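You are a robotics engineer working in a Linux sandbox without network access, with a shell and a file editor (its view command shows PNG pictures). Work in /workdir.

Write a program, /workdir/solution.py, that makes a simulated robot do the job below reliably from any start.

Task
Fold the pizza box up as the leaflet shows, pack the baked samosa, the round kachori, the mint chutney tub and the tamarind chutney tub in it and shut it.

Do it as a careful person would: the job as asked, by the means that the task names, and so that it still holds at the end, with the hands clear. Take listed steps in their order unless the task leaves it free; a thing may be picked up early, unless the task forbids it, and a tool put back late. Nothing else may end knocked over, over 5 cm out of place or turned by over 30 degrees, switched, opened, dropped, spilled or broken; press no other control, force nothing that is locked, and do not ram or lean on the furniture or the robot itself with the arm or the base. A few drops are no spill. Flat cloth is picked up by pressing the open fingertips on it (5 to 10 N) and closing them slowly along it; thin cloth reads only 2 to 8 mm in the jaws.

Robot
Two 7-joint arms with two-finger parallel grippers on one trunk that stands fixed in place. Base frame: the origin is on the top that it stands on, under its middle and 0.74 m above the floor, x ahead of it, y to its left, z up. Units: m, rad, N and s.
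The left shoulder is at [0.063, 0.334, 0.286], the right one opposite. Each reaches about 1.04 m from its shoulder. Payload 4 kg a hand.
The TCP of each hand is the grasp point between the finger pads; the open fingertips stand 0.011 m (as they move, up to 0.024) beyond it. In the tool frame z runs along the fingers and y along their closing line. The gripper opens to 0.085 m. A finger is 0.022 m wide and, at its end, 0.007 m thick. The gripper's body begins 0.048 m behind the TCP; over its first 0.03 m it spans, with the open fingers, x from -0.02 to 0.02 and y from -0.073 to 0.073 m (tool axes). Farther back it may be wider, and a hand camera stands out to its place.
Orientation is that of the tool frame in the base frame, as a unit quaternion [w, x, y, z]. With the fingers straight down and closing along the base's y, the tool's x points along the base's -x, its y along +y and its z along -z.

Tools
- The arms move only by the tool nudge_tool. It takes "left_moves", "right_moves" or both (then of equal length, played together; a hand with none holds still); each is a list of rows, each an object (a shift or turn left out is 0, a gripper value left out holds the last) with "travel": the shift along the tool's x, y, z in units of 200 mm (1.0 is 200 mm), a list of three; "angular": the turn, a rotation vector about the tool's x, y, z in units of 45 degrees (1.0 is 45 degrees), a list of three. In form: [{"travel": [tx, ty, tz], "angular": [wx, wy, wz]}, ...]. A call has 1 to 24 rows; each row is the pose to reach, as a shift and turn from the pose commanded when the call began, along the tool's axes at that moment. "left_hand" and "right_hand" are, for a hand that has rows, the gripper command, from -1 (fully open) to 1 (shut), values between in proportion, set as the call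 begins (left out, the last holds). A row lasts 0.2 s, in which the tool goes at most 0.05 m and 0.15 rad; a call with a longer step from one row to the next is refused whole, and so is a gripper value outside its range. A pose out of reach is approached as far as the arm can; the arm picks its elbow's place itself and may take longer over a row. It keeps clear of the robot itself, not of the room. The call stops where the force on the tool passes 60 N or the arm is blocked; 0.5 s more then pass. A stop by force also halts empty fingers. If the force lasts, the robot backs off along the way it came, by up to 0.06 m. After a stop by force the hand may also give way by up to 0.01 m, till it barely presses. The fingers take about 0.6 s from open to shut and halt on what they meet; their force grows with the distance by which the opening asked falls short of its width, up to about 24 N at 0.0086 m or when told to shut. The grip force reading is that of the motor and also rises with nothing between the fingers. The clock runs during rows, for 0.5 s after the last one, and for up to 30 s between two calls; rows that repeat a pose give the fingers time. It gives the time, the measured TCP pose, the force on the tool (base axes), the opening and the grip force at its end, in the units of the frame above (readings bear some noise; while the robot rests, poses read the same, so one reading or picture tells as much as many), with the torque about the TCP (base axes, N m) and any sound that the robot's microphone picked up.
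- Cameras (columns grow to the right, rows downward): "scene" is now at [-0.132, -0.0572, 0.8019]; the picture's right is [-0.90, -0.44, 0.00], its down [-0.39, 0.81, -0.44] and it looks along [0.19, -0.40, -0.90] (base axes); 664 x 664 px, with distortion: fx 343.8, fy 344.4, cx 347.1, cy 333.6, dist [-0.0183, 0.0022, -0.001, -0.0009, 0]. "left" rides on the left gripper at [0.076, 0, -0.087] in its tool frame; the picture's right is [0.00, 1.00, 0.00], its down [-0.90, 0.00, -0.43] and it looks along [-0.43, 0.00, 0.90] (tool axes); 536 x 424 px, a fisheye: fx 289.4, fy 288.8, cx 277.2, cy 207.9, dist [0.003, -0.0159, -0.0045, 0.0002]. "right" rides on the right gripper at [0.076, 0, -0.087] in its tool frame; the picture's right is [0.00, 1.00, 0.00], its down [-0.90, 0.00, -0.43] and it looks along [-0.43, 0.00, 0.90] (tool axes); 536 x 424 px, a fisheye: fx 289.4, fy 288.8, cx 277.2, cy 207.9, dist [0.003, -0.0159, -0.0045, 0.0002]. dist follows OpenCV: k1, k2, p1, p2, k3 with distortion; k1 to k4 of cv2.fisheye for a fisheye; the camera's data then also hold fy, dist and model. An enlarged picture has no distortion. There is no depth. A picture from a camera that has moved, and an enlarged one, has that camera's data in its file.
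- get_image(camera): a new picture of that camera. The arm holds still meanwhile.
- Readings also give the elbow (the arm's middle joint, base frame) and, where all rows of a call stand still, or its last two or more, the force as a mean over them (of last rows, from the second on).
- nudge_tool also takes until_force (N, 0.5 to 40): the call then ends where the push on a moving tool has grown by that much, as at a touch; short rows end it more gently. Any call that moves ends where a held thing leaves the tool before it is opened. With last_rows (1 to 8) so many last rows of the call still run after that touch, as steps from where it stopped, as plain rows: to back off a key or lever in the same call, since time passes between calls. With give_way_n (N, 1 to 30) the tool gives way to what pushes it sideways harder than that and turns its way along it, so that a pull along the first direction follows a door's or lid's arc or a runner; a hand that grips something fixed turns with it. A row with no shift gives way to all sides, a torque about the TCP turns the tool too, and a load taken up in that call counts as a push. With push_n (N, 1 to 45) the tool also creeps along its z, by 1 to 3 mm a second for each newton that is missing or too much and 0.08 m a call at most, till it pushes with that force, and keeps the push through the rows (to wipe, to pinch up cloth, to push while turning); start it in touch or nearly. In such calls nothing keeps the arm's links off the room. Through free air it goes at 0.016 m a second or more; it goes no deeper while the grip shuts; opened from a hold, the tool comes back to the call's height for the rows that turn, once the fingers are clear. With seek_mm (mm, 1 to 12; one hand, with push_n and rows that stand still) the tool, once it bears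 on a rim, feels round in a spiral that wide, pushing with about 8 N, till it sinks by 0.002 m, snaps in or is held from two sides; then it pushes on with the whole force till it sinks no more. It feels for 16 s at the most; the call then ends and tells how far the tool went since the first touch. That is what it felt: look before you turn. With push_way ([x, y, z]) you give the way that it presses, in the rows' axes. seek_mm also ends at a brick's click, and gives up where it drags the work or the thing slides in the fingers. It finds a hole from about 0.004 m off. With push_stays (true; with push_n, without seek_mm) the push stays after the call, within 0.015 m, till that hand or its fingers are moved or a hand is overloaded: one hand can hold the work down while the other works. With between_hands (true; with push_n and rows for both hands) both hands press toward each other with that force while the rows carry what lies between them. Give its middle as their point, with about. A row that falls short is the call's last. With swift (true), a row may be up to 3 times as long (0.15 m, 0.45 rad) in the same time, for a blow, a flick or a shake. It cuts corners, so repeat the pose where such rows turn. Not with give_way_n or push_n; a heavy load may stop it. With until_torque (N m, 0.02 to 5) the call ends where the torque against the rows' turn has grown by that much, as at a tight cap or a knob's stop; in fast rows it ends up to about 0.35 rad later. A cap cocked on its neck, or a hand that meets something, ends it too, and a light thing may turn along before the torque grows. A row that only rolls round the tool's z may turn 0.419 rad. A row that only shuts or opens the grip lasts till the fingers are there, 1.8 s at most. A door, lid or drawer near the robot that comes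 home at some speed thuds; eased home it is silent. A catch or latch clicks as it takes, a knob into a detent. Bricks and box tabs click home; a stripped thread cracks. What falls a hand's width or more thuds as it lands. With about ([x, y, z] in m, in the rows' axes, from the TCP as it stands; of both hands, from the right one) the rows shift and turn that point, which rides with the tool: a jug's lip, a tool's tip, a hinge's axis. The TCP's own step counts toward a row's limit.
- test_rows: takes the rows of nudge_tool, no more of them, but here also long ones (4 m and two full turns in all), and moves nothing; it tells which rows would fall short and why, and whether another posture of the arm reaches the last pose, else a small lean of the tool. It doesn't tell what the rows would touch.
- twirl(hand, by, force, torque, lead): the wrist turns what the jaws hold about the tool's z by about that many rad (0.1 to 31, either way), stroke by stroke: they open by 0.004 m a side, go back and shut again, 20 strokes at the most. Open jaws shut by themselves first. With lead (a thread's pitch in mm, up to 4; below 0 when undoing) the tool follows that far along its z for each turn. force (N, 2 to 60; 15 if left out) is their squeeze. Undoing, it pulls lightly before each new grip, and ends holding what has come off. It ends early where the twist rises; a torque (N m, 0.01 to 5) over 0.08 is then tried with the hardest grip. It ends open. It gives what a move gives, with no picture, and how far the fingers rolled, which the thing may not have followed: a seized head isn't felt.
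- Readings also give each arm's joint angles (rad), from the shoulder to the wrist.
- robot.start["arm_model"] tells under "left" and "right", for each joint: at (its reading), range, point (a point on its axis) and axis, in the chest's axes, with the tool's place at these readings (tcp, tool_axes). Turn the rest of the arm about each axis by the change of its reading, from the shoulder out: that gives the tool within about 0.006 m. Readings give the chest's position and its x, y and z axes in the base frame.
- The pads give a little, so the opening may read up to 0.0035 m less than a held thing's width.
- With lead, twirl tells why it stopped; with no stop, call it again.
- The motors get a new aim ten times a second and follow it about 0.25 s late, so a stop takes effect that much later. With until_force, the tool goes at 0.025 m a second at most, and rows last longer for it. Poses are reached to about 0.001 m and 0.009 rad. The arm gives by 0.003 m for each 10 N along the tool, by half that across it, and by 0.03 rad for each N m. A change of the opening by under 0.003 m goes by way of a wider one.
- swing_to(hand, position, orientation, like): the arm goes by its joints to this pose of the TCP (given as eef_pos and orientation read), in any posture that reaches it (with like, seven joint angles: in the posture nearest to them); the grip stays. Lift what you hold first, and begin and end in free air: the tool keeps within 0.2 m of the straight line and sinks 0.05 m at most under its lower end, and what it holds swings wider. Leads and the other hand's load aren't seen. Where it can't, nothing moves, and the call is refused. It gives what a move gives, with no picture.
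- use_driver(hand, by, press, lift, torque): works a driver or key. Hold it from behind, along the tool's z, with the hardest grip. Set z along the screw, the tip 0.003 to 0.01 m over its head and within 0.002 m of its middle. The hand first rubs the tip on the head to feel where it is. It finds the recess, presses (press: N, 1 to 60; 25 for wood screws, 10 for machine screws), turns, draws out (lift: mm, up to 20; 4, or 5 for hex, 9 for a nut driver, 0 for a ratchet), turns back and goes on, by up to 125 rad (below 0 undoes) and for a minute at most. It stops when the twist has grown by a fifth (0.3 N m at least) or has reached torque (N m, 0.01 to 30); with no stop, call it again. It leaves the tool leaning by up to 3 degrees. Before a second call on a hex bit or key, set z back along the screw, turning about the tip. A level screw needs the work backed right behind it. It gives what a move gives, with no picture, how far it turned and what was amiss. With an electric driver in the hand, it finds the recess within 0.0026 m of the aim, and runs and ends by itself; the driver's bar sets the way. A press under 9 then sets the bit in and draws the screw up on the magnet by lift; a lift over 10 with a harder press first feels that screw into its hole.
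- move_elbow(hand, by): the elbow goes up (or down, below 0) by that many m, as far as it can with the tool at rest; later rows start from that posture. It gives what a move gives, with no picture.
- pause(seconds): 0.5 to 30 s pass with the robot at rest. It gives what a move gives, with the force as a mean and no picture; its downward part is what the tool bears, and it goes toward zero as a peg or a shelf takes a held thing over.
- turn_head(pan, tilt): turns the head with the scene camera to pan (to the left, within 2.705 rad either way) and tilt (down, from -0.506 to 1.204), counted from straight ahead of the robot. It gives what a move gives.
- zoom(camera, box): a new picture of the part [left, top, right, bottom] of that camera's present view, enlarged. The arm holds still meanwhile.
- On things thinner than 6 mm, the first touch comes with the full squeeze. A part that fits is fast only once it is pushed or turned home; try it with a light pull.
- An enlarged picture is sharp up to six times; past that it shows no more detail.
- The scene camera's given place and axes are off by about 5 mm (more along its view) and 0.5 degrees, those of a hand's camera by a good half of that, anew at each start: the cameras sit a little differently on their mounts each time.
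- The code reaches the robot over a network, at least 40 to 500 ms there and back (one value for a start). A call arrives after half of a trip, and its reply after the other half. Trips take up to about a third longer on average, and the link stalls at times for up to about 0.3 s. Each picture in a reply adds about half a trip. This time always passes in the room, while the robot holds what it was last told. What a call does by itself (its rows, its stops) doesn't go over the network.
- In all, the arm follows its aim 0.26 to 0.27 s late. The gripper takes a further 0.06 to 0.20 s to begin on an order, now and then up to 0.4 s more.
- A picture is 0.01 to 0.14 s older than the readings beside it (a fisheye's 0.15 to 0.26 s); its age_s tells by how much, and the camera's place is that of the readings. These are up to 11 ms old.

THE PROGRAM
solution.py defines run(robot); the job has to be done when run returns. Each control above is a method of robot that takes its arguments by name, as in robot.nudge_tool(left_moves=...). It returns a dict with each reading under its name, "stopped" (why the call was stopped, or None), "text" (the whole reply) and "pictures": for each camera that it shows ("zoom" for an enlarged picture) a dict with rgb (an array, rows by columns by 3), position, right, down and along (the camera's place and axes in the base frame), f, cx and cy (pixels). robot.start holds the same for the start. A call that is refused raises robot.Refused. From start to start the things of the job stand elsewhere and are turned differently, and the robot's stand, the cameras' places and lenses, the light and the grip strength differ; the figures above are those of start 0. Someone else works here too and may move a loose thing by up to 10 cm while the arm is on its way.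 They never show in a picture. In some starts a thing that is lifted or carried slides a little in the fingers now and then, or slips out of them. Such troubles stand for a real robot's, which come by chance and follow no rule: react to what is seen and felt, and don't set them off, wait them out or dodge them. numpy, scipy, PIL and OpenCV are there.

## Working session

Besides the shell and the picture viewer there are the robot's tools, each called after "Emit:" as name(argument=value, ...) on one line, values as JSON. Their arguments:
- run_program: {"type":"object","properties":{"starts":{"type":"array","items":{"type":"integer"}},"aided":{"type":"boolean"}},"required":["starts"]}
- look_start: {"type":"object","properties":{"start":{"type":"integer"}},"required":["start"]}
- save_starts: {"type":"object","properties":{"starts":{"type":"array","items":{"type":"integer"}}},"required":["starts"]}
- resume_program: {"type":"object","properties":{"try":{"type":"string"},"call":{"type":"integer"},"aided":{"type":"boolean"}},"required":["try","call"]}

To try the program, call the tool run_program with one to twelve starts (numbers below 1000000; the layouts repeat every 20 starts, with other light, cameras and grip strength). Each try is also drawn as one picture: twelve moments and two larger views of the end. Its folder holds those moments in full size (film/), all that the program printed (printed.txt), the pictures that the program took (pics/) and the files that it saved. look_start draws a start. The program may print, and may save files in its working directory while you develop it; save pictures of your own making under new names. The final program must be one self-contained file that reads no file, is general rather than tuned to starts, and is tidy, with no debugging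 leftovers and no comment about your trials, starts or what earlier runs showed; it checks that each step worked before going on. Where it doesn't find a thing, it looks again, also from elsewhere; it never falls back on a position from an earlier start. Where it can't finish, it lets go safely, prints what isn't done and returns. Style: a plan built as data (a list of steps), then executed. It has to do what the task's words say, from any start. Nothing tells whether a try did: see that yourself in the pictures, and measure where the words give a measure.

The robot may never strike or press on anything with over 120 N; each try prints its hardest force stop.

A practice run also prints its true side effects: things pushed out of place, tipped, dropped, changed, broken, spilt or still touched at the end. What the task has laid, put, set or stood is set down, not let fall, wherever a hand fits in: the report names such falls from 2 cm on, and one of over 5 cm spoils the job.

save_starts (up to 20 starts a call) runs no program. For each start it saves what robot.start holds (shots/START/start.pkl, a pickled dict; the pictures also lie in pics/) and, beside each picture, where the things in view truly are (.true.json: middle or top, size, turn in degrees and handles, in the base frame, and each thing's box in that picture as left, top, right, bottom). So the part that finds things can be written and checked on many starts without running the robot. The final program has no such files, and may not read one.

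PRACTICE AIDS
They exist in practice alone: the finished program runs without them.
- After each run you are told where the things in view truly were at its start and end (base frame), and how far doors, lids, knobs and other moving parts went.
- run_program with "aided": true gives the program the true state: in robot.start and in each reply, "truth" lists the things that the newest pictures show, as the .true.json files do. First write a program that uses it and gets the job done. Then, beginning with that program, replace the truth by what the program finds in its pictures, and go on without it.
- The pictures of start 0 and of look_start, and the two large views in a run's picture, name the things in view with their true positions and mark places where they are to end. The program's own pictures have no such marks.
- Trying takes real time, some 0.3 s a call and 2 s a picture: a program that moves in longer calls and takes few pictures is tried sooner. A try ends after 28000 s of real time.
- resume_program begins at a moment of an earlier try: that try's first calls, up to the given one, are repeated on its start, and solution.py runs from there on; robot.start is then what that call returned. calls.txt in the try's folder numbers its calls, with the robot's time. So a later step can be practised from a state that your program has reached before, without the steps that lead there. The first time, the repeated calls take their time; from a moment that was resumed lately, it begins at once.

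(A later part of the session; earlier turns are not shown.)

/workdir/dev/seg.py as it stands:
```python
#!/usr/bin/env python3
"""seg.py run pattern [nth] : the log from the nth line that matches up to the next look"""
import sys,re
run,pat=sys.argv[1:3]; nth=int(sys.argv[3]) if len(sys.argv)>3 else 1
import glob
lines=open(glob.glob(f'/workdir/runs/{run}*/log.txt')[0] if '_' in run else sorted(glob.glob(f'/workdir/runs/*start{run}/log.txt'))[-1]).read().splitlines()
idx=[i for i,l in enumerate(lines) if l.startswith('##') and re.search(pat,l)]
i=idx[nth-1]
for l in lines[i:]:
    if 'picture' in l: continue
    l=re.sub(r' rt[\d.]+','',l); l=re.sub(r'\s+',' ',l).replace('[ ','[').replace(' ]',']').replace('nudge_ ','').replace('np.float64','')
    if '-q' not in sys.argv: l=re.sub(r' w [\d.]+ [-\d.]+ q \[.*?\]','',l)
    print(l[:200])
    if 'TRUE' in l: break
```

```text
truly, parts that move: pizza box left front ear turns from 90 (shut) to 0 (open) degrees: -0 at the start, -78.7 to 157.9 on the way, 89.6 at the end; pizza box left side turns from 90 (shut) to 0 (open) degrees: 0 at the start, 0 to 161 on the way, 90.5 at the end; pizza box inner wall turns from 90 (shut) to 0 (open) degrees: 0 at the start, 0 to 109.4 on the way, 98 at the end; pizza box wall top turns from 90 (shut) to 0 (open) degrees: -0 at the start, -0 to 97.8 on the way, 81.1 at the end; pizza box front wall turns from 90 (shut) to 0 (open) degrees: -0 at the start, -0 to 90.6 on the way, 89.5 at the end; pizza box left back ear turns from 90 (shut) to 0 (open) degrees: 0 at the start, -78.7 to 160.9 on the way, 91 at the end; pizza box back wall turns from 90 (shut) to 0 (open) degrees: -0 at the start, -0 to 90.6 on the way, 87.8 at the end; pizza box right side turns from 90 (shut) to 0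 (open) degrees: 0 at the start, 0 to 160.4 on the way, 89.7 at the end
Setback: the baked samosa is not in the jaws
Setback: no hand can move the baked samosa
Setback: its edge slipped off the finger
Setback: the right side did not stay folded
Setback: its edge slipped off the finger
Setback: the right wing did not stay folded
The box is folded, packed and shut.

start 167: the program ran to its end; ended at 959 s after 438 calls; force stops 0; side effects: none; picture: runs/050_start167/film.png
truly, at the start (base frame, m): pizza box middle [0.18, -0.152, 0.002], turned 169.0 degrees; baked samosa middle [0.145, 0.119, 0.013], turned -156.0 degrees; pizza box inside top [0.18, -0.154, 0.003], turned 169.0 degrees; round kachori middle [0.352, 0.094, 0.014], turned 93.0 degrees; mint chutney tub middle [0.13, 0.218, 0.016], turned 18.0 degrees; tamarind chutney tub middle [0.322, 0.194, 0.016], turned 107.0 degrees; pizza box left side middle [0.295, -0.175, 0.002], turned to 0.0 degrees (shut 90.0, open 0.0); pizza box left front ear middle [0.319, -0.055, 0.002], turned to -0.0 degrees (shut 90.0, open 0.0); pink cone lid middle [0.295, 0.425, 0.01], turned 90.0 degrees; rose kulfi cone middle [0.19, 0.34, 0.056], turned 90.0 degrees; pizza box left back ear middle [0.271, -0.294, 0.002], turned to 0.0 degrees (shut 90.0, open 0.0); mango kulfi cone middle [0.19, 0.405, 0.056], turned 90.0 degrees; pizza box front wall middle [0.204, -0.032, 0.002], turned to -0.0 degrees (shut 90.0, open 0.0); pizza box inner wall middle [0.215, 0.024, 0.002], turned to 0.0 degrees (shut 90.0, open 0.0); pizza box wall top middle [0.209, -0.004, 0.002], turned to -0.0 degrees (shut 90.0, open 0.0); brown cone lid middle [0.295, 0.515, 0.01], turned 90.0 degrees
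truly, at the end (base frame, m): pizza box inside top [0.363, -0.202, 0.003], turned -175.0 degrees; pizza box lid middle [0.364, -0.207, 0.049], turned to 94.1 degrees (shut 90.0, open 0.0); pizza box wall top middle [0.356, -0.107, 0.053], turned to 88.7 degrees (shut 90.0, open 0.0); pizza box back wall middle [0.371, -0.297, 0.027], turned to 88.0 degrees (shut 90.0, open 0.0); pizza box left lid wing middle [0.447, -0.197, 0.029], turned to 100.9 degrees (shut 90.0, open 0.0); pizza box right lid wing middle [0.281, -0.211, 0.029], turned to 100.3 degrees (shut 90.0, open 0.0); pizza box inner wall middle [0.356, -0.111, 0.028], turned to 90.5 degrees (shut 90.0, open 0.0); pizza box left side middle [0.455, -0.193, 0.027], turned to 89.7 degrees (shut 90.0, open 0.0); pizza box lid flap middle [0.356, -0.115, 0.025], turned to 85.7 degrees (shut 90.0, open 0.0); pizza box right side middle [0.272, -0.208, 0.027], turned to 89.7 degrees (shut 90.0, open 0.0); pizza box front wall middle [0.355, -0.104, 0.027], turned to 89.4 degrees (shut 90.0, open 0.0)
truly, parts that move: pizza box left side turns from 90 (shut) to 0 (open) degrees: 0 at the start, 0 to 161.5 on the way, 89.7 at the end; pizza box left front ear turns from 90 (shut) to 0 (open) degrees: -0 at the start, -78.9 to 158.6 on the way, 89.6 at the end; pizza box left back ear turns from 90 (shut) to 0 (open) degrees: 0 at the start, -78.9 to 161 on the way, 93 at the end; pizza box front wall turns from 90 (shut) to 0 (open) degrees: -0 at the start, -0 to 90.7 on the way, 89.4 at the end; pizza box inner wall turns from 90 (shut) to 0 (open) degrees: 0 at the start, 0 to 109 on the way, 90.5 at the end; pizza box wall top turns from 90 (shut) to 0 (open) degrees: -0 at the start, -0 to 98 on the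 way, 88.7 at the end; pizza box back wall turns from 90 (shut) to 0 (open) degrees: -0 at the start, -0 to 90.6 on the way, 88 at the end; pizza box right front ear turns from 90 (shut) to 0 (open) degrees: -0 at the start, -78.7 to 160.8 on the way, 89.6 at the end
Setback: the hands have no room to fold the left side
The box is folded, packed and shut.

start 171: the program ran to its end; ended at 1247 s after 597 calls; force stops 0; side effects: none; picture: runs/050_start171/film.png
truly, at the start (base frame, m): pizza box middle [0.233, 0.261, 0.002], turned 1.0 degrees; baked samosa middle [0.12, 0.08, 0.013], turned 83.0 degrees; pizza box inside top [0.233, 0.262, 0.003], turned 1.0 degrees; round kachori middle [0.149, -0.204, 0.014], turned -114.0 degrees; mint chutney tub middle [0.113, -0.043, 0.016], turned 100.0 degrees; tamarind chutney tub middle [0.203, -0.103, 0.016], turned -165.0 degrees; pizza box right lid wing middle [0.338, 0.504, 0.002], turned to 0.0 degrees (shut 90.0, open 0.0); box leaflet middle [0.512, 0.138, 0.133], turned -90.0 degrees; pizza box right back ear middle [0.349, 0.384, 0.002], turned to 0.0 degrees (shut 90.0, open 0.0); pizza box right front ear middle [0.351, 0.139, 0.002], turned to -0.0 degrees (shut 90.0, open 0.0); pizza box inner wall middle [0.235, 0.081, 0.002], turned to 0.0 degrees (shut 90.0, open 0.0); pizza box lid flap middle [0.229, 0.612, 0.002], turned to 0.0 degrees (shut 90.0, open 0.0); pizza box lid middle [0.231, 0.5, 0.002], turned to -0.0 degrees (shut 90.0, open 0.0); pizza box wall top middle [0.234, 0.109, 0.002], turned to 0.0 degrees (shut 90.0, open 0.0); pizza box front wall middle [0.234, 0.138, 0.002], turned to -0.0 degrees (shut 90.0, open 0.0); pizza box back wall middle [0.232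, 0.383, 0.002], turned to 0.0 degrees (shut 90.0, open 0.0)
truly, at the end (base frame, m): pizza box middle [0.323, -0.303, 0.002], turned 11.0 degrees; pizza box inside top [0.323, -0.301, 0.003], turned 11.0 degrees; pizza box wall top middle [0.341, -0.395, 0.053], turned to 84.9 degrees (shut 90.0, open 0.0); pizza box lid middle [0.321, -0.296, 0.049], turned to 94.2 degrees (shut 90.0, open 0.0); pizza box inner wall middle [0.341, -0.391, 0.028], turned to 94.3 degrees (shut 90.0, open 0.0); pizza box front wall middle [0.342, -0.398, 0.027], turned to 89.5 degrees (shut 90.0, open 0.0); pizza box lid flap middle [0.34, -0.387, 0.025], turned to 85.6 degrees (shut 90.0, open 0.0); pizza box right lid wing middle [0.404, -0.283, 0.029], turned to 100.8 degrees (shut 90.0, open 0.0); pizza box left lid wing middle [0.24, -0.316, 0.029], turned to 100.4 degrees (shut 90.0, open 0.0); pizza box right side middle [0.413, -0.285, 0.027], turned to 89.9 degrees (shut 90.0, open 0.0); pizza box left side middle [0.233, -0.321, 0.027], turned to 89.7 degrees (shut 90.0, open 0.0); pizza box back wall middle [0.303, -0.208, 0.027], turned to 87.8 degrees (shut 90.0, open 0.0); rose kulfi cone middle [0.16, -0.39, 0.056], turned -90.0 degrees; mango kulfi cone middle [0.16, -0.455, 0.056], turned -90.0 degrees; chocolate kulfi cone middle [0.16, -0.52, 0.056], turned -90.0 degrees; cone holder middle [0.16, -0.52, 0.026], turned -90.0 degrees
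truly, parts that move: pizza box right lid wing turns from 90 (shut) to 0 (open) degrees: 0 at the start, 0 to 172 on the way, 100.8 at the end; pizza box right back ear turns from 90 (shut) to 0 (open) degrees: 0 at the start, -58 to 160.4 on the way, 90.2 at the end; pizza box right front ear turns from 90 (shut) to 0 (open) degrees: -0 at the start, -65.5 to 157.8 on the way, 89.6 at the end; pizza box inner wall turns from 90 (shut) to 0 (open) degrees: 0 at the start, 0 to 108.6 on the way, 94.3 at the end; pizza box lid flap turns from 90 (shut) to 0 (open) degrees: 0 at the start, 0 to 114 on the way, 85.6 at the end; pizza box lid turns from 90 (shut) to 0 (open) degrees: -0 at the start, -0.2 to 94.3 on the way, 94.2 at the end; pizza box wall top turns from 90 (shut) to 0 (open) degrees: 0 at the start, 0 to 97.9 on the way, 84.9 at the end; pizza box front wall turns from 90 (shut) to 0 (open) degrees: -0 at the start, -0 to 90.8 on the way, 89.5 at the end
Setback: the hands have no room to fold the right back ear
The box is folded, packed and shut.

start 179: the program ran to its end; ended at 1995 s after 1103 calls; force stops 0; side effects: none; picture: runs/050_start179/film.png
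truly, at the start (base frame, m): pizza box middle [0.203, -0.198, 0.002], turned 46.0 degrees; baked samosa middle [0.21, -0.497, 0.013], turned 14.0 degrees; pizza box inside top [0.202, -0.197, 0.003], turned 46.0 degrees; round kachori middle [0.309, -0.455, 0.014], turned -147.0 degrees; mint chutney tub middle [0.316, -0.562, 0.016], turned 111.0 degrees; tamarind chutney tub middle [0.383, -0.488, 0.016], turned 54.0 degrees; box leaflet middle [0.412, -0.037, 0.133], turned -43.0 degrees; rose kulfi cone middle [0.53, -0.587, 0.056], turned -45.0 degrees; mango kulfi cone middle [0.576, -0.633, 0.056], turned -45.0 degrees; chocolate kulfi cone middle [0.622, -0.679, 0.056], turned -45.0 degrees; pink cone lid middle [0.516, -0.721, 0.01], turned -45.0 degrees; pizza box right front ear middle [0.373, -0.201, 0.002], turned to -0.0 degrees (shut 90.0, open 0.0); cone holder middle [0.622, -0.679, 0.026], turned -45.0 degrees; pistachio kulfi cone middle [0.668, -0.725, 0.056], turned -45.0 degrees; pizza box right side middle [0.285, -0.115, 0.002], turned to 0.0 degrees (shut 90.0, open 0.0); brown cone lid middle [0.58, -0.785, 0.01], turned -45.0 degrees
truly, at the end (base frame, m): pizza box middle [0.249, -0.257, 0.002], turned -129.0 degrees; baked samosa middle [0.617, -0.371, 0.013], turned 22.0 degrees; pizza box inside top [0.251, -0.258, 0.003], turned -129.0 degrees; round kachori middle [0.574, -0.414, 0.014], turned -23.0 degrees; mint chutney tub middle [0.669, -0.543, 0.016], turned 111.0 degrees; tamarind chutney tub middle [0.671, -0.3, 0.016], turned 53.0 degrees; box leaflet middle [0.412, -0.037, 0.133], turned -43.0 degrees; pink cone lid middle [0.516, -0.721, 0.01], turned -45.0 degrees; brown cone lid middle [0.58, -0.785, 0.01],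 turned -45.0 degrees; mango kulfi cone middle [0.576, -0.633, 0.056], turned -45.0 degrees; rose kulfi cone middle [0.53, -0.587, 0.056], turned -45.0 degrees; chocolate kulfi cone middle [0.622, -0.679, 0.056], turned -45.0 degrees; pizza box left side middle [0.307, -0.186, 0.027], turned to 90.4 degrees (shut 90.0, open 0.0)
truly, parts that move: pizza box right front ear turns from 90 (shut) to 0 (open) degrees: -0 at the start, -76.7 to 159.7 on the way, 89.6 at the end; pizza box right side turns from 90 (shut) to 0 (open) degrees: 0 at the start, 0 to 161.4 on the way, 89.9 at the end; pizza box inner wall turns from 90 (shut) to 0 (open) degrees: 0 at the start, 0 to 109.9 on the way, 92.5 at the end; pizza box right back ear turns from 90 (shut) to 0 (open) degrees: 0 at the start, -78.9 to 162.1 on the way, 95.2 at the end; pizza box right lid wing turns from 90 (shut) to 0 (open) degrees: 0 at the start, 0 to 172 on the way, 99.9 at the end; pizza box wall top turns from 90 (shut) to 0 (open) degrees: -0 at the start, -0 to 98 on the way, 86.6 at the end; pizza box front wall turns from 90 (shut) to 0 (open) degrees: -0 at the start, -0 to 90.7 on the way, 89.5 at the end; pizza box left front ear turns from 90 (shut) to 0 (open) degrees: -0 at the start, -78.3 to 156.4 on the way, 89.6 at the end
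Setback: the right hand did not arrive: stopped in row 21 (right hand): the held thing left the tool; the commanded pose is now the measured one
Setback: its edge slipped off the finger
Setback: the right wing did not stay folded
Setback: the baked samosa is not in sight
Setback: the baked samosa is not in sight
Setback: the baked samosa is not in sight
Setback: the baked samosa is not in sight
Setback: the baked samosa is not in sight
Setback: the baked samosa is not in sight
Setback: the baked samosa is not in sight
Setback: the baked samosa is not in sight
Setback: the baked samosa is not in sight
Setback: the baked samosa is not in sight
Setback: the baked samosa is not in sight
Setback: the baked samosa is not in sight
Setback: the baked samosa is not in sight
Setback: the baked samosa is not in sight
Setback: the baked samosa is not in sight
Setback: the baked samosa is not in sight
Setback: the baked samosa is not in sight
Setback: the baked samosa is not in sight
Setback: the baked samosa is not in sight
Stopped: the baked samosa is not in sight. Not done: pack the baked samosa, pack the round kachori, pack the mint chutney tub, pack the tamarind chutney tub, fold the lid
```

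```bash
cd /workdir; grep -n "transfer\|set down\|Setback\|STOP\|snacks\|slide to" runs/050_start179/story.txt | head -34 | cut -c1-170; grep -A1 "look agree" runs/050_start179/story.txt | grep TRUE | sed 's/.*lbe=[-0-9]*//' | uniq | head -20; cat dev/src/40_scene.py | sed -n 1,75p; grep -n "def move_snacks" -A22 dev/src/40_scene.py
```

```text
3:[36s] snacks {'bs': '(0.211,-0.510,-14)', 'rk': '(0.308,-0.462,40)', 'tct': '(0.383,-0.493,0)', 'mct': '(0.315,-0.567,0)'} edge -0.265 [0.707 0.707 0.   ]
5:[36s] transfer baked samosa (0.211,-0.510,-14) to (0.610,-0.390,0)
6:[74s]   set down (0.609,-0.385,-13) true [0.61, -0.377, 0.013] 0
7:[74s] transfer round kachori (0.307,-0.455,53) to (0.610,-0.480,0)
8:[89s] STOP nudge_tool right stopped in row 21 (right hand): the held thing left the tool; the commanded pose is now th
9:[89s] Setback: the right hand did not arrive: stopped in row 21 (right hand): the held thing left the tool; the commanded pose is now the measured one
13:[96s] transfer tamarind chutney tub (0.384,-0.482,0) to (0.670,-0.300,0)
14:[126s]   set down (0.668,-0.301,0) true [0.671, -0.3, 0.016] 0
15:[126s] transfer mint chutney tub (0.313,-0.561,0) to (0.670,-0.540,0)
16:[156s]   set down (0.671,-0.541,0) true [0.669, -0.543, 0.016] 0
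17:[156s] slide to (0.326,-0.341,45)
39:[421s] slide to (0.296,-0.447,23)
42:[436s] slide to (0.317,-0.474,24)
45:[449s] slide to (0.313,-0.485,16)
48:[463s] slide to (0.332,-0.530,9)
51:[477s] slide to (0.300,-0.542,3)
67:[665s] slide to (0.403,-0.376,128)
79:[800s] slide to (0.297,-0.301,170)
83:[856s] Setback: its edge slipped off the finger
86:[868s] Setback: the right wing did not stay folded
90:[872s] slide to (0.268,-0.270,166)
96:[937s] transfer baked samosa (0.609,-0.385,-13) to (0.293,-0.314,167)
97:[972s] Setback: the baked samosa is not in sight
101:[979s] slide to (0.229,-0.265,172)
104:[994s] transfer baked samosa (0.609,-0.385,-13) to (0.263,-0.307,172)
105:[1030s] Setback: the baked samosa is not in sight
109:[1037s] slide to (0.224,-0.312,170)
112:[1051s] transfer baked samosa (0.609,-0.385,-13) to (0.255,-0.353,170)
113:[1087s] Setback: the baked samosa is not in sight
117:[1094s] slide to (0.245,-0.341,178)
120:[1109s] transfer baked samosa (0.609,-0.385,-13) to (0.279,-0.376,178)
121:[1145s] Setback: the baked samosa is not in sight
125:[1152s] slide to (0.247,-0.305,-172)
128:[1168s] transfer baked samosa (0.609,-0.385,-13) to (0.288,-0.338,-172)
        TRUE off [-1.4  2.5] 0.5 tilt 0  bs:16mm rk:65mm tct:6mm mct:7mm
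        TRUE off [ 2.  -1.7] -0.2 tilt 0  bs:16mm rk:65mm
        TRUE off [ 3.3 -1.6] 0.5 tilt 0  bs:16mm rk:65mm
 bs:16mm rk:65mm
 lw=100 bs:16mm rk:65mm
 lw=100 bs:16mm rk:65mm mct:6mm
 lw=100 bs:16mm rk:65mm


# ---------------------------------------------------------------- the snacks

Snack = namedtuple("Snack", "radius height")
SNACKS = {"baked samosa": Snack(0.034, 0.026), "round kachori": Snack(0.028, 0.027),
          "mint chutney tub": Snack(0.024, 0.032), "tamarind chutney tub": Snack(0.024, 0.032)}
Sighting = namedtuple("Sighting", "name quality pose")
FINE = 0.0015


def level_grid(middle, half, step, z):
    offsets = np.arange(-half, half + step / 2, step)
    return np.stack(np.meshgrid(middle[0] + offsets, middle[1] + offsets, [z], indexing="ij"), -1)[:, :, 0]


def ring_mean(layer, inner, outer):
    radius = norm(level_grid((0, 0), FINE * np.ceil(outer / FINE), FINE, 0), axis=-1)
    ring = (radius >= inner) & (radius <= outer)
    return cv2.filter2D(layer, -1, np.float32(ring / ring.sum()))


def spot_tubs(photo, middle, half):
    """A tub shows a white rim round a green or a dark red top. Where one is expected, a top pale with glare will do."""
    grid = level_grid(middle, half, FINE, SNACKS["mint chutney tub"].height)
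    strict = np.where(norm(grid[..., :2] - middle[:2], axis=-1) < 0.02, 0.45, 1)
    light, warmth, green, seen = photo.at(grid, "light", "warmth", "green", "open")
    white = np.clip(light, -0.3, 1) - np.abs(warmth) - np.abs(green)
    score = ring_mean(white, 0.020, 0.023) - np.maximum(ring_mean(white, 0.027, 0.031), ring_mean(white, 0.006, 0.016))
    score *= ring_mean(seen, 0, 0.024) > 0.8
    for i, j in np.argwhere((score == ndimage.maximum_filter(score, 21)) & (score > 0.26 * strict)):
        top = norm(grid - grid[i, j], axis=-1) < 0.016
        greenness, redness = np.median(green[top]), np.median(warmth[top])
        for name, fits in (("mint chutney tub", greenness > max(0.22 * strict[i, j], redness)),
                           ("tamarind chutney tub", -0.27 < greenness < 0 and redness > 0.13 * strict[i, j])):
            if fits:
                yield Sighting(name, min(score[i, j] / 0.5, 1), shift(*grid[i, j, :2]))


def spot_pastries(photo, middle, half):
    """A pastry is an orange patch of the right size, round or three-cornered; a corner lies along its x."""
    grid = level_grid(middle, half, FINE, 0.012)
    pastry, light, warmth, green, glare, seen = photo.at(grid, "pastry", "light", "warmth", "green", "glare", "open")
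    labels, _ = ndimage.label(ndimage.binary_fill_holes(ndimage.binary_opening(pastry > 0.5, iterations=3)))
    cut = ndimage.binary_dilation(seen < 0.5, iterations=2, border_value=1)
    for label in np.flatnonzero(np.abs(np.bincount(labels.ravel()) * FINE ** 2 - 0.0021) < 0.0009):
        patch = labels == label
        centre = grid[patch].mean(0)
        spokes = (grid[patch] - centre) @ (1, 1j, 0)
        oval, corners = [(spokes ** n).sum() / (np.abs(spokes) ** n).sum() for n in (2, 3)]
        crust = patch & (glare <= np.percentile(glare[patch], 20))
        hue = np.median(green[crust] / warmth[crust].clip(0.1))
        pitted = light[patch][np.abs(spokes) < 0.008].min(initial=9) < np.median(light[patch]) - 0.45
        if cut[patch].any() or pitted or abs(oval) > 0.3 or np.abs(spokes).max() > 0.043 or np.median(warmth[crust]) < 0.72:
            continue
        name, hues = ("baked samosa", (0.05, 0.22)) if abs(corners) > 0.17 else ("round kachori", (0.12, 0.29))
        if hues[0] < hue < hues[1]:
            yield Sighting(name, 1 - abs(oval), shift(*centre[:2]) @ rz(np.degrees(np.angle(corners)) / 3))


def spot_snacks(photos, middle=None, half=0.33):
    """The pose of each snack that the photos agree on, taken from the photo that shows it best."""
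    sightings = []
    for photo in photos:
        eye = photo.mount[:3, 3]
        window = eye + photo.mount[:3, 2] * eye[2] * 0.7 if middle is None else middle
        for sighting in itertools.chain(spot_tubs(photo, window, half), spot_pastries(photo, window, half)):
            trust = unit(eye - sighting.pose[:3, 3])[2] ** 2 * (1 if photo.camera in HANDS else 0.3)
            sightings.append(sighting._replace(quality=sighting.quality * trust))

    def support(one):
        return one.quality + sum(other.quality for other in sightings
                                 if other.name == one.name and norm(other.pose[:2, 3] - one.pose[:2, 3]) < 0.025)

    return {sighting.name: sighting.pose for sighting in sorted(sightings, key=support)}
147:    def move_snacks(self, sightings, lost=None):
148-        """Take over the sightings that are near the known places and not of another snack. Returns those."""
149-        def near(pose, name, distance):
150-            return norm(pose[:2, 3] - self.snacks[name][:2, 3]) < distance
151-
152-        believed = {name: pose for name, pose in sightings.items() if (name == lost or near(pose, name, 0.13))
153-                    and not any(near(pose, other, 0.03) for other in SNACKS if other not in sightings)}
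154-        self.snacks.update(believed)
155-        return believed
156-
157-    def carve(self, photos):
158-        """Map what else stands on the counter: space is empty where a camera sees through it."""
159-        levels = np.arange(0, TALLEST + CELL, CELL)
160-        seen, empty = np.zeros((2, len(levels)) + self.bare.shape, bool)
161-        by_snack = norm(GROUND[..., None, :2] - self.snack_balls()[:, :2], axis=-1).min(-1) < 0.05
162-        for photo in photos:
163-            blank = ndimage.binary_dilation(silhouette(photo, self.box), iterations=4)
164-            counter = photo.counter | (blank & (photo.card | photo.dull))
165-            masks = counter, counter | photo.dull, counter | (photo.cover(self.snack_balls()) & photo.open)
166-            layers = np.float32(np.dstack([ndimage.binary_opening(mask, iterations=2) for mask in masks] + [photo.open]))
167-            eye = photo.mount[:3, 3]
168-            for level, z in enumerate(levels):
169-                to_counter, to_floor, to_snack, in_view = photo.sample(layers, photo.project(GROUND + (0, 0, z))).transpose(2, 0, 1)
```

```bash
cd /workdir/dev; ./seg.py 050_start154 "fold right wing" 1 | grep -v settle | cut -c1-130 | sed -n 1,18p; for r in 152 153; do ./seg.py 050_start$r "fold front wall" 1 | grep -v "settle\|stops so" | cut -c1-110 | grep -B6 slipped | head -7; done
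```

```text
## [1399s] fold right wing worker right (0.035, -24, 0, -1) 0.022 holder ((0.085, 0), 270, 46) 0.024 cpu 0.7
1403.0 r n6 tip [-144.4 229.2 314.1] F [-0.4 0. -0.3] O [-0.3 0.3 0.5] 
1408.3 l n22 tip [2.7 190.4 109.3] F [0.4 -0.3 0.3] O [-0. -0.4 0.5] 
1411.9 l n10 tip [-1.6 232.7 10.6] F [3.4 -4.4 14.4] O [0. -0.6 0.6] 
1415.3 r n12 tip [154.6 254.1 85.] F [-0.4 0.1 -0.4] O [3.3 -5.1 13.8] 
1416.8 l n3 tip [-1.6 232.7 10.4] F [-0.7 -3.2 21.9] O [0.8 0.4 0.3] 
1418.0 l n1 tip [-1.5 232.7 10.4] F [-2.7 -0.1 23.1] O [0.1 0. 0.4] 
1420.3 r n7 tip [147.9 258.4 3.] F [0.2 -0. -0.2] O [-2.6 0.2 24.3] 
1422.2 r n5 tip [130.9 260.2 3.9] F [3.2 1.5 4.5] O [-5.3 0.6 23.9] 
1423.6 r n2 tip [125.3 259.8 4.3] F [3.2 -0.4 4.8] O [-4.9 1.2 23.5] 
1424.9 r n2 tip [118.9 260.5 4.6] F [0.3 0.3 2.2] O [-3.9 0.7 23.3] 
1426.2 r n2 tip [112.2 260.2 4.3] F [2.1 0.1 2.7] O [-5.2 1.3 24.6] 
## [1426s] Setback: the panel's edge was not felt
1428.2 r n5 tip [111.7 257.7 122.1] F [-0.2 0.7 -0.4] O [-4.5 -0.2 24.1] 
1431.3 l n11 tip [-1.7 194.3 108.9] F [0.4 -0.1 -0.3] O [0.4 -0.1 -0.5] 
1435.7 l n16 tip [-1. -53.8 251.7] F [-0.2 0.7 -0.1] O [-0.1 0.1 -0.1] 
1437.4 move_e l n0 0.020155867117047192 tip [-1.1 -53.8 251.5] F [-0.7 0.7 0.1] O [-0.3 -0.7 0.] 
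1440.0 r n8 tip [1. 174.2 252.8] F [0. -0.1 0.2] O [-0. 0.1 0.2] 
629.8 r n1 tip [-40.5 39.7 7.1] F [1. 5.8 30.9] O [-0.7 0.3 -0.4] 
632.0 l n7 tip [-6.6 -223.1 1.5] F [-0.4 0.1 -0.1] O [0.7 6.7 31.5] 
633.9 l n5 tip [-7.5 -212.6 0.7] F [0.8 -8.9 5.1] O [-0.9 4.7 31.8] 
635.0 l n1 tip [-7.4 -212.4 0.8] F [2.1 -12.8 6.2] O [-0.2 5.8 30.3] 
638.6 l n14 tip [-7.3 -217.1 0.6] F [0.3 -0.8 0.8] O [-0.5 4.9 31.6] 
641.3 l n9 tip [-7.5 -150.1 89.2] F [-0.5 0.3 -1.] O [-0.9 4.1 32.] 
## [641s] Setback: its edge slipped off the finger
460.6 r n1 tip [44.8 39.7 4.8] F [-0.5 5.4 30.1] O [0.6 -0.4 0.3] 
462.8 l n7 tip [7.2 -225.1 1.8] F [-1.2 0.1 0.3] O [-0.1 5.8 31.4] 
464.6 l n5 tip [6.4 -212.2 1.3] F [0.4 -8.2 2.9] O [-0.3 5. 30.] 
465.6 l n1 tip [6.4 -212.1 1.3] F [1.3 -12.3 6.] O [-0.3 5.6 30.4] 
469.1 l n14 tip [7.2 -218.2 0.8] F [-0.1 0.5 0.3] O [-0.8 5.5 30.] 
471.7 l n9 tip [6.2 -151.4 91.8] F [0.4 0.3 -0.3] O [-0.3 4.9 30.6] 
## [472s] Setback: its edge slipped off the finger
```

```bash
cd /workdir/dev; cat src/40_scene.py; cat x.sh
```

```text
# ---------------------------------------------------------------- the snacks

Snack = namedtuple("Snack", "radius height")
SNACKS = {"baked samosa": Snack(0.034, 0.026), "round kachori": Snack(0.028, 0.027),
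          "mint chutney tub": Snack(0.024, 0.032), "tamarind chutney tub": Snack(0.024, 0.032)}
Sighting = namedtuple("Sighting", "name quality pose")
FINE = 0.0015


def level_grid(middle, half, step, z):
    offsets = np.arange(-half, half + step / 2, step)
    return np.stack(np.meshgrid(middle[0] + offsets, middle[1] + offsets, [z], indexing="ij"), -1)[:, :, 0]


def ring_mean(layer, inner, outer):
    radius = norm(level_grid((0, 0), FINE * np.ceil(outer / FINE), FINE, 0), axis=-1)
    ring = (radius >= inner) & (radius <= outer)
    return cv2.filter2D(layer, -1, np.float32(ring / ring.sum()))


def spot_tubs(photo, middle, half):
    """A tub shows a white rim round a green or a dark red top. Where one is expected, a top pale with glare will do."""
    grid = level_grid(middle, half, FINE, SNACKS["mint chutney tub"].height)
    strict = np.where(norm(grid[..., :2] - middle[:2], axis=-1) < 0.02, 0.45, 1)
    light, warmth, green, seen = photo.at(grid, "light", "warmth", "green", "open")
    white = np.clip(light, -0.3, 1) - np.abs(warmth) - np.abs(green)
    score = ring_mean(white, 0.020, 0.023) - np.maximum(ring_mean(white, 0.027, 0.031), ring_mean(white, 0.006, 0.016))
    score *= ring_mean(seen, 0, 0.024) > 0.8
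    for i, j in np.argwhere((score == ndimage.maximum_filter(score, 21)) & (score > 0.26 * strict)):
        top = norm(grid - grid[i, j], axis=-1) < 0.016
        greenness, redness = np.median(green[top]), np.median(warmth[top])
        for name, fits in (("mint chutney tub", greenness > max(0.22 * strict[i, j], redness)),
                           ("tamarind chutney tub", -0.27 < greenness < 0 and redness > 0.13 * strict[i, j])):
            if fits:
                yield Sighting(name, min(score[i, j] / 0.5, 1), shift(*grid[i, j, :2]))


def spot_pastries(photo, middle, half):
    """A pastry is an orange patch of the right size, round or three-cornered; a corner lies along its x."""
    grid = level_grid(middle, half, FINE, 0.012)
    pastry, light, warmth, green, glare, seen = photo.at(grid, "pastry", "light", "warmth", "green", "glare", "open")
    labels, _ = ndimage.label(ndimage.binary_fill_holes(ndimage.binary_opening(pastry > 0.5, iterations=3)))
    cut = ndimage.binary_dilation(seen < 0.5, iterations=2, border_value=1)
    for label in np.flatnonzero(np.abs(np.bincount(labels.ravel()) * FINE ** 2 - 0.0021) < 0.0009):
        patch = labels == label
        centre = grid[patch].mean(0)
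        spokes = (grid[patch] - centre) @ (1, 1j, 0)
        oval, corners = [(spokes ** n).sum() / (np.abs(spokes) ** n).sum() for n in (2, 3)]
        crust = patch & (glare <= np.percentile(glare[patch], 20))
        hue = np.median(green[crust] / warmth[crust].clip(0.1))
        pitted = light[patch][np.abs(spokes) < 0.008].min(initial=9) < np.median(light[patch]) - 0.45
        if cut[patch].any() or pitted or abs(oval) > 0.3 or np.abs(spokes).max() > 0.043 or np.median(warmth[crust]) < 0.72:
            continue
        name, hues = ("baked samosa", (0.05, 0.22)) if abs(corners) > 0.17 else ("round kachori", (0.12, 0.29))
        if hues[0] < hue < hues[1]:
            yield Sighting(name, 1 - abs(oval), shift(*centre[:2]) @ rz(np.degrees(np.angle(corners)) / 3))


def spot_snacks(photos, middle=None, half=0.33):
    """The pose of each snack that the photos agree on, taken from the photo that shows it best."""
    sightings = []
    for photo in photos:
        eye = photo.mount[:3, 3]
        window = eye + photo.mount[:3, 2] * eye[2] * 0.7 if middle is None else middle
        for sighting in itertools.chain(spot_tubs(photo, window, half), spot_pastries(photo, window, half)):
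            trust = unit(eye - sighting.pose[:3, 3])[2] ** 2 * (1 if photo.camera in HANDS else 0.3)
            sightings.append(sighting._replace(quality=sighting.quality * trust))

    def support(one):
        return one.quality + sum(other.quality for other in sightings
                                 if other.name == one.name and norm(other.pose[:2, 3] - one.pose[:2, 3]) < 0.025)

    return {sighting.name: sighting.pose for sighting in sorted(sightings, key=support)}


# ---------------------------------------------------------------- the room

CELL, TALLEST = 0.01, 0.28        # the map's grain, and the height above which nothing stands on the counter
GROUND = level_grid((0.2, -0.05), 1.15, CELL, 0)[45:-45]


def grey_of(photos, points):
    """The counter's colour: the coolest one that is common at these points."""
    colours = np.concatenate([rgb[seen > 0.99] for rgb, seen in (photo.at(points, "rgb", "open") for photo in photos)])
    warmth = np.log((colours[:, 0] + 4) / (colours[:, 2] + 4))
    return np.median(colours[np.abs(warmth - np.percentile(warmth, 22)) < 0.03], axis=0)


class Scene:
    """What is known of the counter and of the things on it."""

    def __init__(self):
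        self.box, self.snacks = Box(shift(z=-1)), {}
        self.bare = np.zeros(GROUND.shape[:2], bool)
        self.heights = np.zeros(GROUND.shape[:2])
        self.field = np.ones(GROUND.shape[:2] + (2,))
        self.to_wall, self.wall, self.edge = np.zeros(3), 1.0, -1.0

    def find_counter(self, photos):
        """The counter is a grey strip with the wall along one side and the floor beyond the other."""
        views = np.array([photo.at(GROUND, "counter", "plain", "light", "open") for photo in photos])
        self.bare = ndimage.binary_opening(views[:, 0].max(0) > 0.9, iterations=2)
        near = norm(GROUND, axis=-1) < 0.97
        border = near & ndimage.binary_dilation(ndimage.binary_opening((views[:, 1].max(0) > 0.9) & ~self.bare, iterations=2), iterations=2)
        slopes = np.stack(np.gradient(ndimage.gaussian_filter(np.float32(self.bare), 1)), -1)[border]
        strips = []
        for across in np.c_[circle(720)[:360], np.zeros(360)]:
            rise = np.bincount(np.int32((GROUND[border] @ across + 1) / CELL), (slopes @ across[:2]) ** 3, 200)
            rise = ndimage.gaussian_filter1d(rise, 1)
            gains = np.tril(np.triu(rise[:, None] - rise, 60), 80)
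            low, high = np.unravel_index(np.argmax(gains), gains.shape)
            strips.append((gains.max(), across, (low + 0.5) * CELL - 1, (high + 0.5) * CELL - 1))
        _, across, low, high = max(strips, key=lambda strip: strip[0])
        light = np.where(views[:, 3] > 0.99, views[:, 2], np.nan)
        beyond = [np.nanmedian(light[:, near & (np.abs(GROUND @ across - at) < 0.1)]) for at in (low - 0.15, high + 0.15)]
        self.to_wall, self.wall, self.edge = (across, high, low) if beyond[1] > beyond[0] else (-across, -low, -high)
        self.bare &= (GROUND @ self.to_wall > self.edge) & (GROUND @ self.to_wall < self.wall)

    def find_blank(self, photos):
        """The flat box is the largest patch of card. Tells whether it was found."""
        card = np.max([photo.at(GROUND, "card")[0] for photo in photos], axis=0) > 0.5
        labels, _ = ndimage.label(ndimage.binary_opening(card & ~self.bare, iterations=6))
        if not labels.any():
            return False
        points = GROUND[labels == np.argmax(np.bincount(labels.ravel())[1:]) + 1]
        axis = np.linalg.svd(points - points.mean(0), full_matrices=False)[2][0]
        middle = shift(*points.mean(0)) @ rz(np.degrees(np.arctan2(axis[1], axis[0])))
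        trials = [slide_to_fit(photos, Box(middle @ rz(turn) @ shift(y=-0.08)), 0.03) for turn in (90, -90)]
        box = refine(photos, max(trials, key=lambda trial: overlap(photos, trial)), {}, calibrate=True)
        if agreement(photos, box) > 0.7:
            self.box = box
        return self.box is box

    def is_packed(self, name):
        return self.box.angles["inner wall"] > 75 and np.abs((inv(self.box.pose) @ self.snacks[name])[:2, 3]).max() < 0.075

    def snack_balls(self):
        return np.array([np.r_[pose[:2, 3], 0.016, 0.042] for pose in self.snacks.values()])

    def move_box(self, box):
        """Note the box's new place. What is packed goes with it."""
        self.snacks.update({name: box.pose @ inv(self.box.pose) @ pose for name, pose in self.snacks.items() if self.is_packed(name)})
        self.box = box

    def move_snacks(self, sightings, lost=None):
        """Take over the sightings that are near the known places and not of another snack. Returns those."""
        def near(pose, name, distance):
            return norm(pose[:2, 3] - self.snacks[name][:2, 3]) < distance

        believed = {name: pose for name, pose in sightings.items() if (name == lost or near(pose, name, 0.13))
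                    and not any(near(pose, other, 0.03) for other in SNACKS if other not in sightings)}
        self.snacks.update(believed)
        return believed

    def carve(self, photos):
        """Map what else stands on the counter: space is empty where a camera sees through it."""
        levels = np.arange(0, TALLEST + CELL, CELL)
        seen, empty = np.zeros((2, len(levels)) + self.bare.shape, bool)
        by_snack = norm(GROUND[..., None, :2] - self.snack_balls()[:, :2], axis=-1).min(-1) < 0.05
        for photo in photos:
            blank = ndimage.binary_dilation(silhouette(photo, self.box), iterations=4)
            counter = photo.counter | (blank & (photo.card | photo.dull))
            masks = counter, counter | photo.dull, counter | (photo.cover(self.snack_balls()) & photo.open)
            layers = np.float32(np.dstack([ndimage.binary_opening(mask, iterations=2) for mask in masks] + [photo.open]))
            eye = photo.mount[:3, 3]
            for level, z in enumerate(levels):
                to_counter, to_floor, to_snack, in_view = photo.sample(layers, photo.project(GROUND + (0, 0, z))).transpose(2, 0, 1)
                off_the_edge = self.inland(eye + (GROUND - eye) * eye[2] / (eye[2] - z)) < 2 * CELL
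                empty[level] |= (to_counter > 0.5) | (off_the_edge & (to_floor > 0.5)) | (by_snack & (to_snack > 0.5))
                seen[level] |= in_view > 0.99
        heights = CELL * np.cumprod(seen & ~empty, axis=0).sum(0) * (self.inland(GROUND) > 2 * CELL)
        self.fill(ndimage.grey_closing(ndimage.grey_opening(heights, 2), 3))

    def fill(self, heights):
        self.heights = heights = heights * (norm(GROUND, axis=-1) > 0.085)
        self.field = ndimage.distance_transform_edt(np.arange(0, 0.45, CELL) >= heights[..., None], CELL) - CELL

    def inland(self, points):
        """How far points lie inside the counter's edge."""
        return points @ self.to_wall - self.edge

    def clutter(self, points):
        """How far points are from the wall and from the mapped things."""
        cells = np.moveaxis((points - GROUND[0, 0]) / CELL, -1, 0)
        return np.minimum(ndimage.map_coordinates(self.field, cells, order=1, mode="nearest"),
                          self.wall - points @ self.to_wall)

    def distance(self, points, skip=()):
        """How far points are from everything but the box, the counter and the snacks to skip."""
        nearest = self.clutter(points)
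        for name, pose in self.snacks.items():
            if name not in skip:
                aside = norm(points[..., :2] - pose[:2, 3], axis=-1) - SNACKS[name].radius
                over = points[..., 2] - SNACKS[name].height - pose[2, 3]
                nearest = np.minimum(nearest, np.hypot(aside.clip(0), over.clip(0)) + np.maximum(aside, over).clip(None, 0))
        return nearest
#!/bin/bash
# dev/x.sh files... : experiment build
cd /workdir; cat dev/src/[0-9]*.py "$@" > solution.py; python3 -m py_compile solution.py
```

```bash
cd /workdir/dev; cat dat.py; ls ../runs/050_start179/pics | tail -30; tail -30 ../runs/050_start179/printed.txt
```

```text
# helpers for data.pkl of a run
from lay import *
def load_run(path):
    d=pickle.load(open(f'/workdir/runs/{path}/data.pkl','rb'))
    d['by']={p['n']:p for p in d['pics']}
    return d
def photo_n(d,n,fix=None):
    p=d['by'][n];pic=dict(p['picture'],rgb=cv2.imdecode(p['picture']['rgb'],1))
    return Photo(pic,p['camera'],p['robot'],p['fix'] if fix is None else fix).develop(d['greys'][p['camera']])
def rgb_n(d,n): return cv2.imdecode(d['by'][n]['picture']['rgb'],1)
def sheet(ims,cols,name='a',scale=1):
    h=max(i.shape[0] for i in ims);w=max(i.shape[1] for i in ims);rows=-(-len(ims)//cols)
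    S=np.zeros((rows*h,cols*w,3),np.uint8)
    for k,i in enumerate(ims): S[k//cols*h:k//cols*h+i.shape[0],k%cols*w:k%cols*w+i.shape[1]]=i
    cv2.imwrite(f'/workdir/my/{name}.png',cv2.resize(S,None,fx=scale,fy=scale,interpolation=cv2.INTER_AREA)[...,::-1])
959_right.json
959_right.png
961_right.json
961_right.png
964_right.json
964_right.png
967_left.json
967_left.png
968_right.json
968_right.png
971_left.json
971_left.png
979_left.json
979_left.png
980_right.json
980_right.png
982_right.json
982_right.png
986_right.json
986_right.png
988_left.json
988_left.png
990_right.json
990_right.png
992_right.json
992_right.png
994_right.json
994_right.png
997_right.json
997_right.png
Setback: the right hand did not arrive: stopped in row 21 (right hand): the held thing left the tool; the commanded pose is now the measured one
Setback: its edge slipped off the finger
Setback: the right wing did not stay folded
Setback: the baked samosa is not in sight
Setback: the baked samosa is not in sight
Setback: the baked samosa is not in sight
Setback: the baked samosa is not in sight
Setback: the baked samosa is not in sight
Setback: the baked samosa is not in sight
Setback: the baked samosa is not in sight
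Setback: the baked samosa is not in sight
Setback: the baked samosa is not in sight
Setback: the baked samosa is not in sight
Setback: the baked samosa is not in sight
Setback: the baked samosa is not in sight
Setback: the baked samosa is not in sight
Setback: the baked samosa is not in sight
Setback: the baked samosa is not in sight
Setback: the baked samosa is not in sight
Setback: the baked samosa is not in sight
Setback: the baked samosa is not in sight
Setback: the baked samosa is not in sight
Stopped: the baked samosa is not in sight. Not done: pack the baked samosa, pack the round kachori, pack the mint chutney tub, pack the tamarind chutney tub, fold the lid
```

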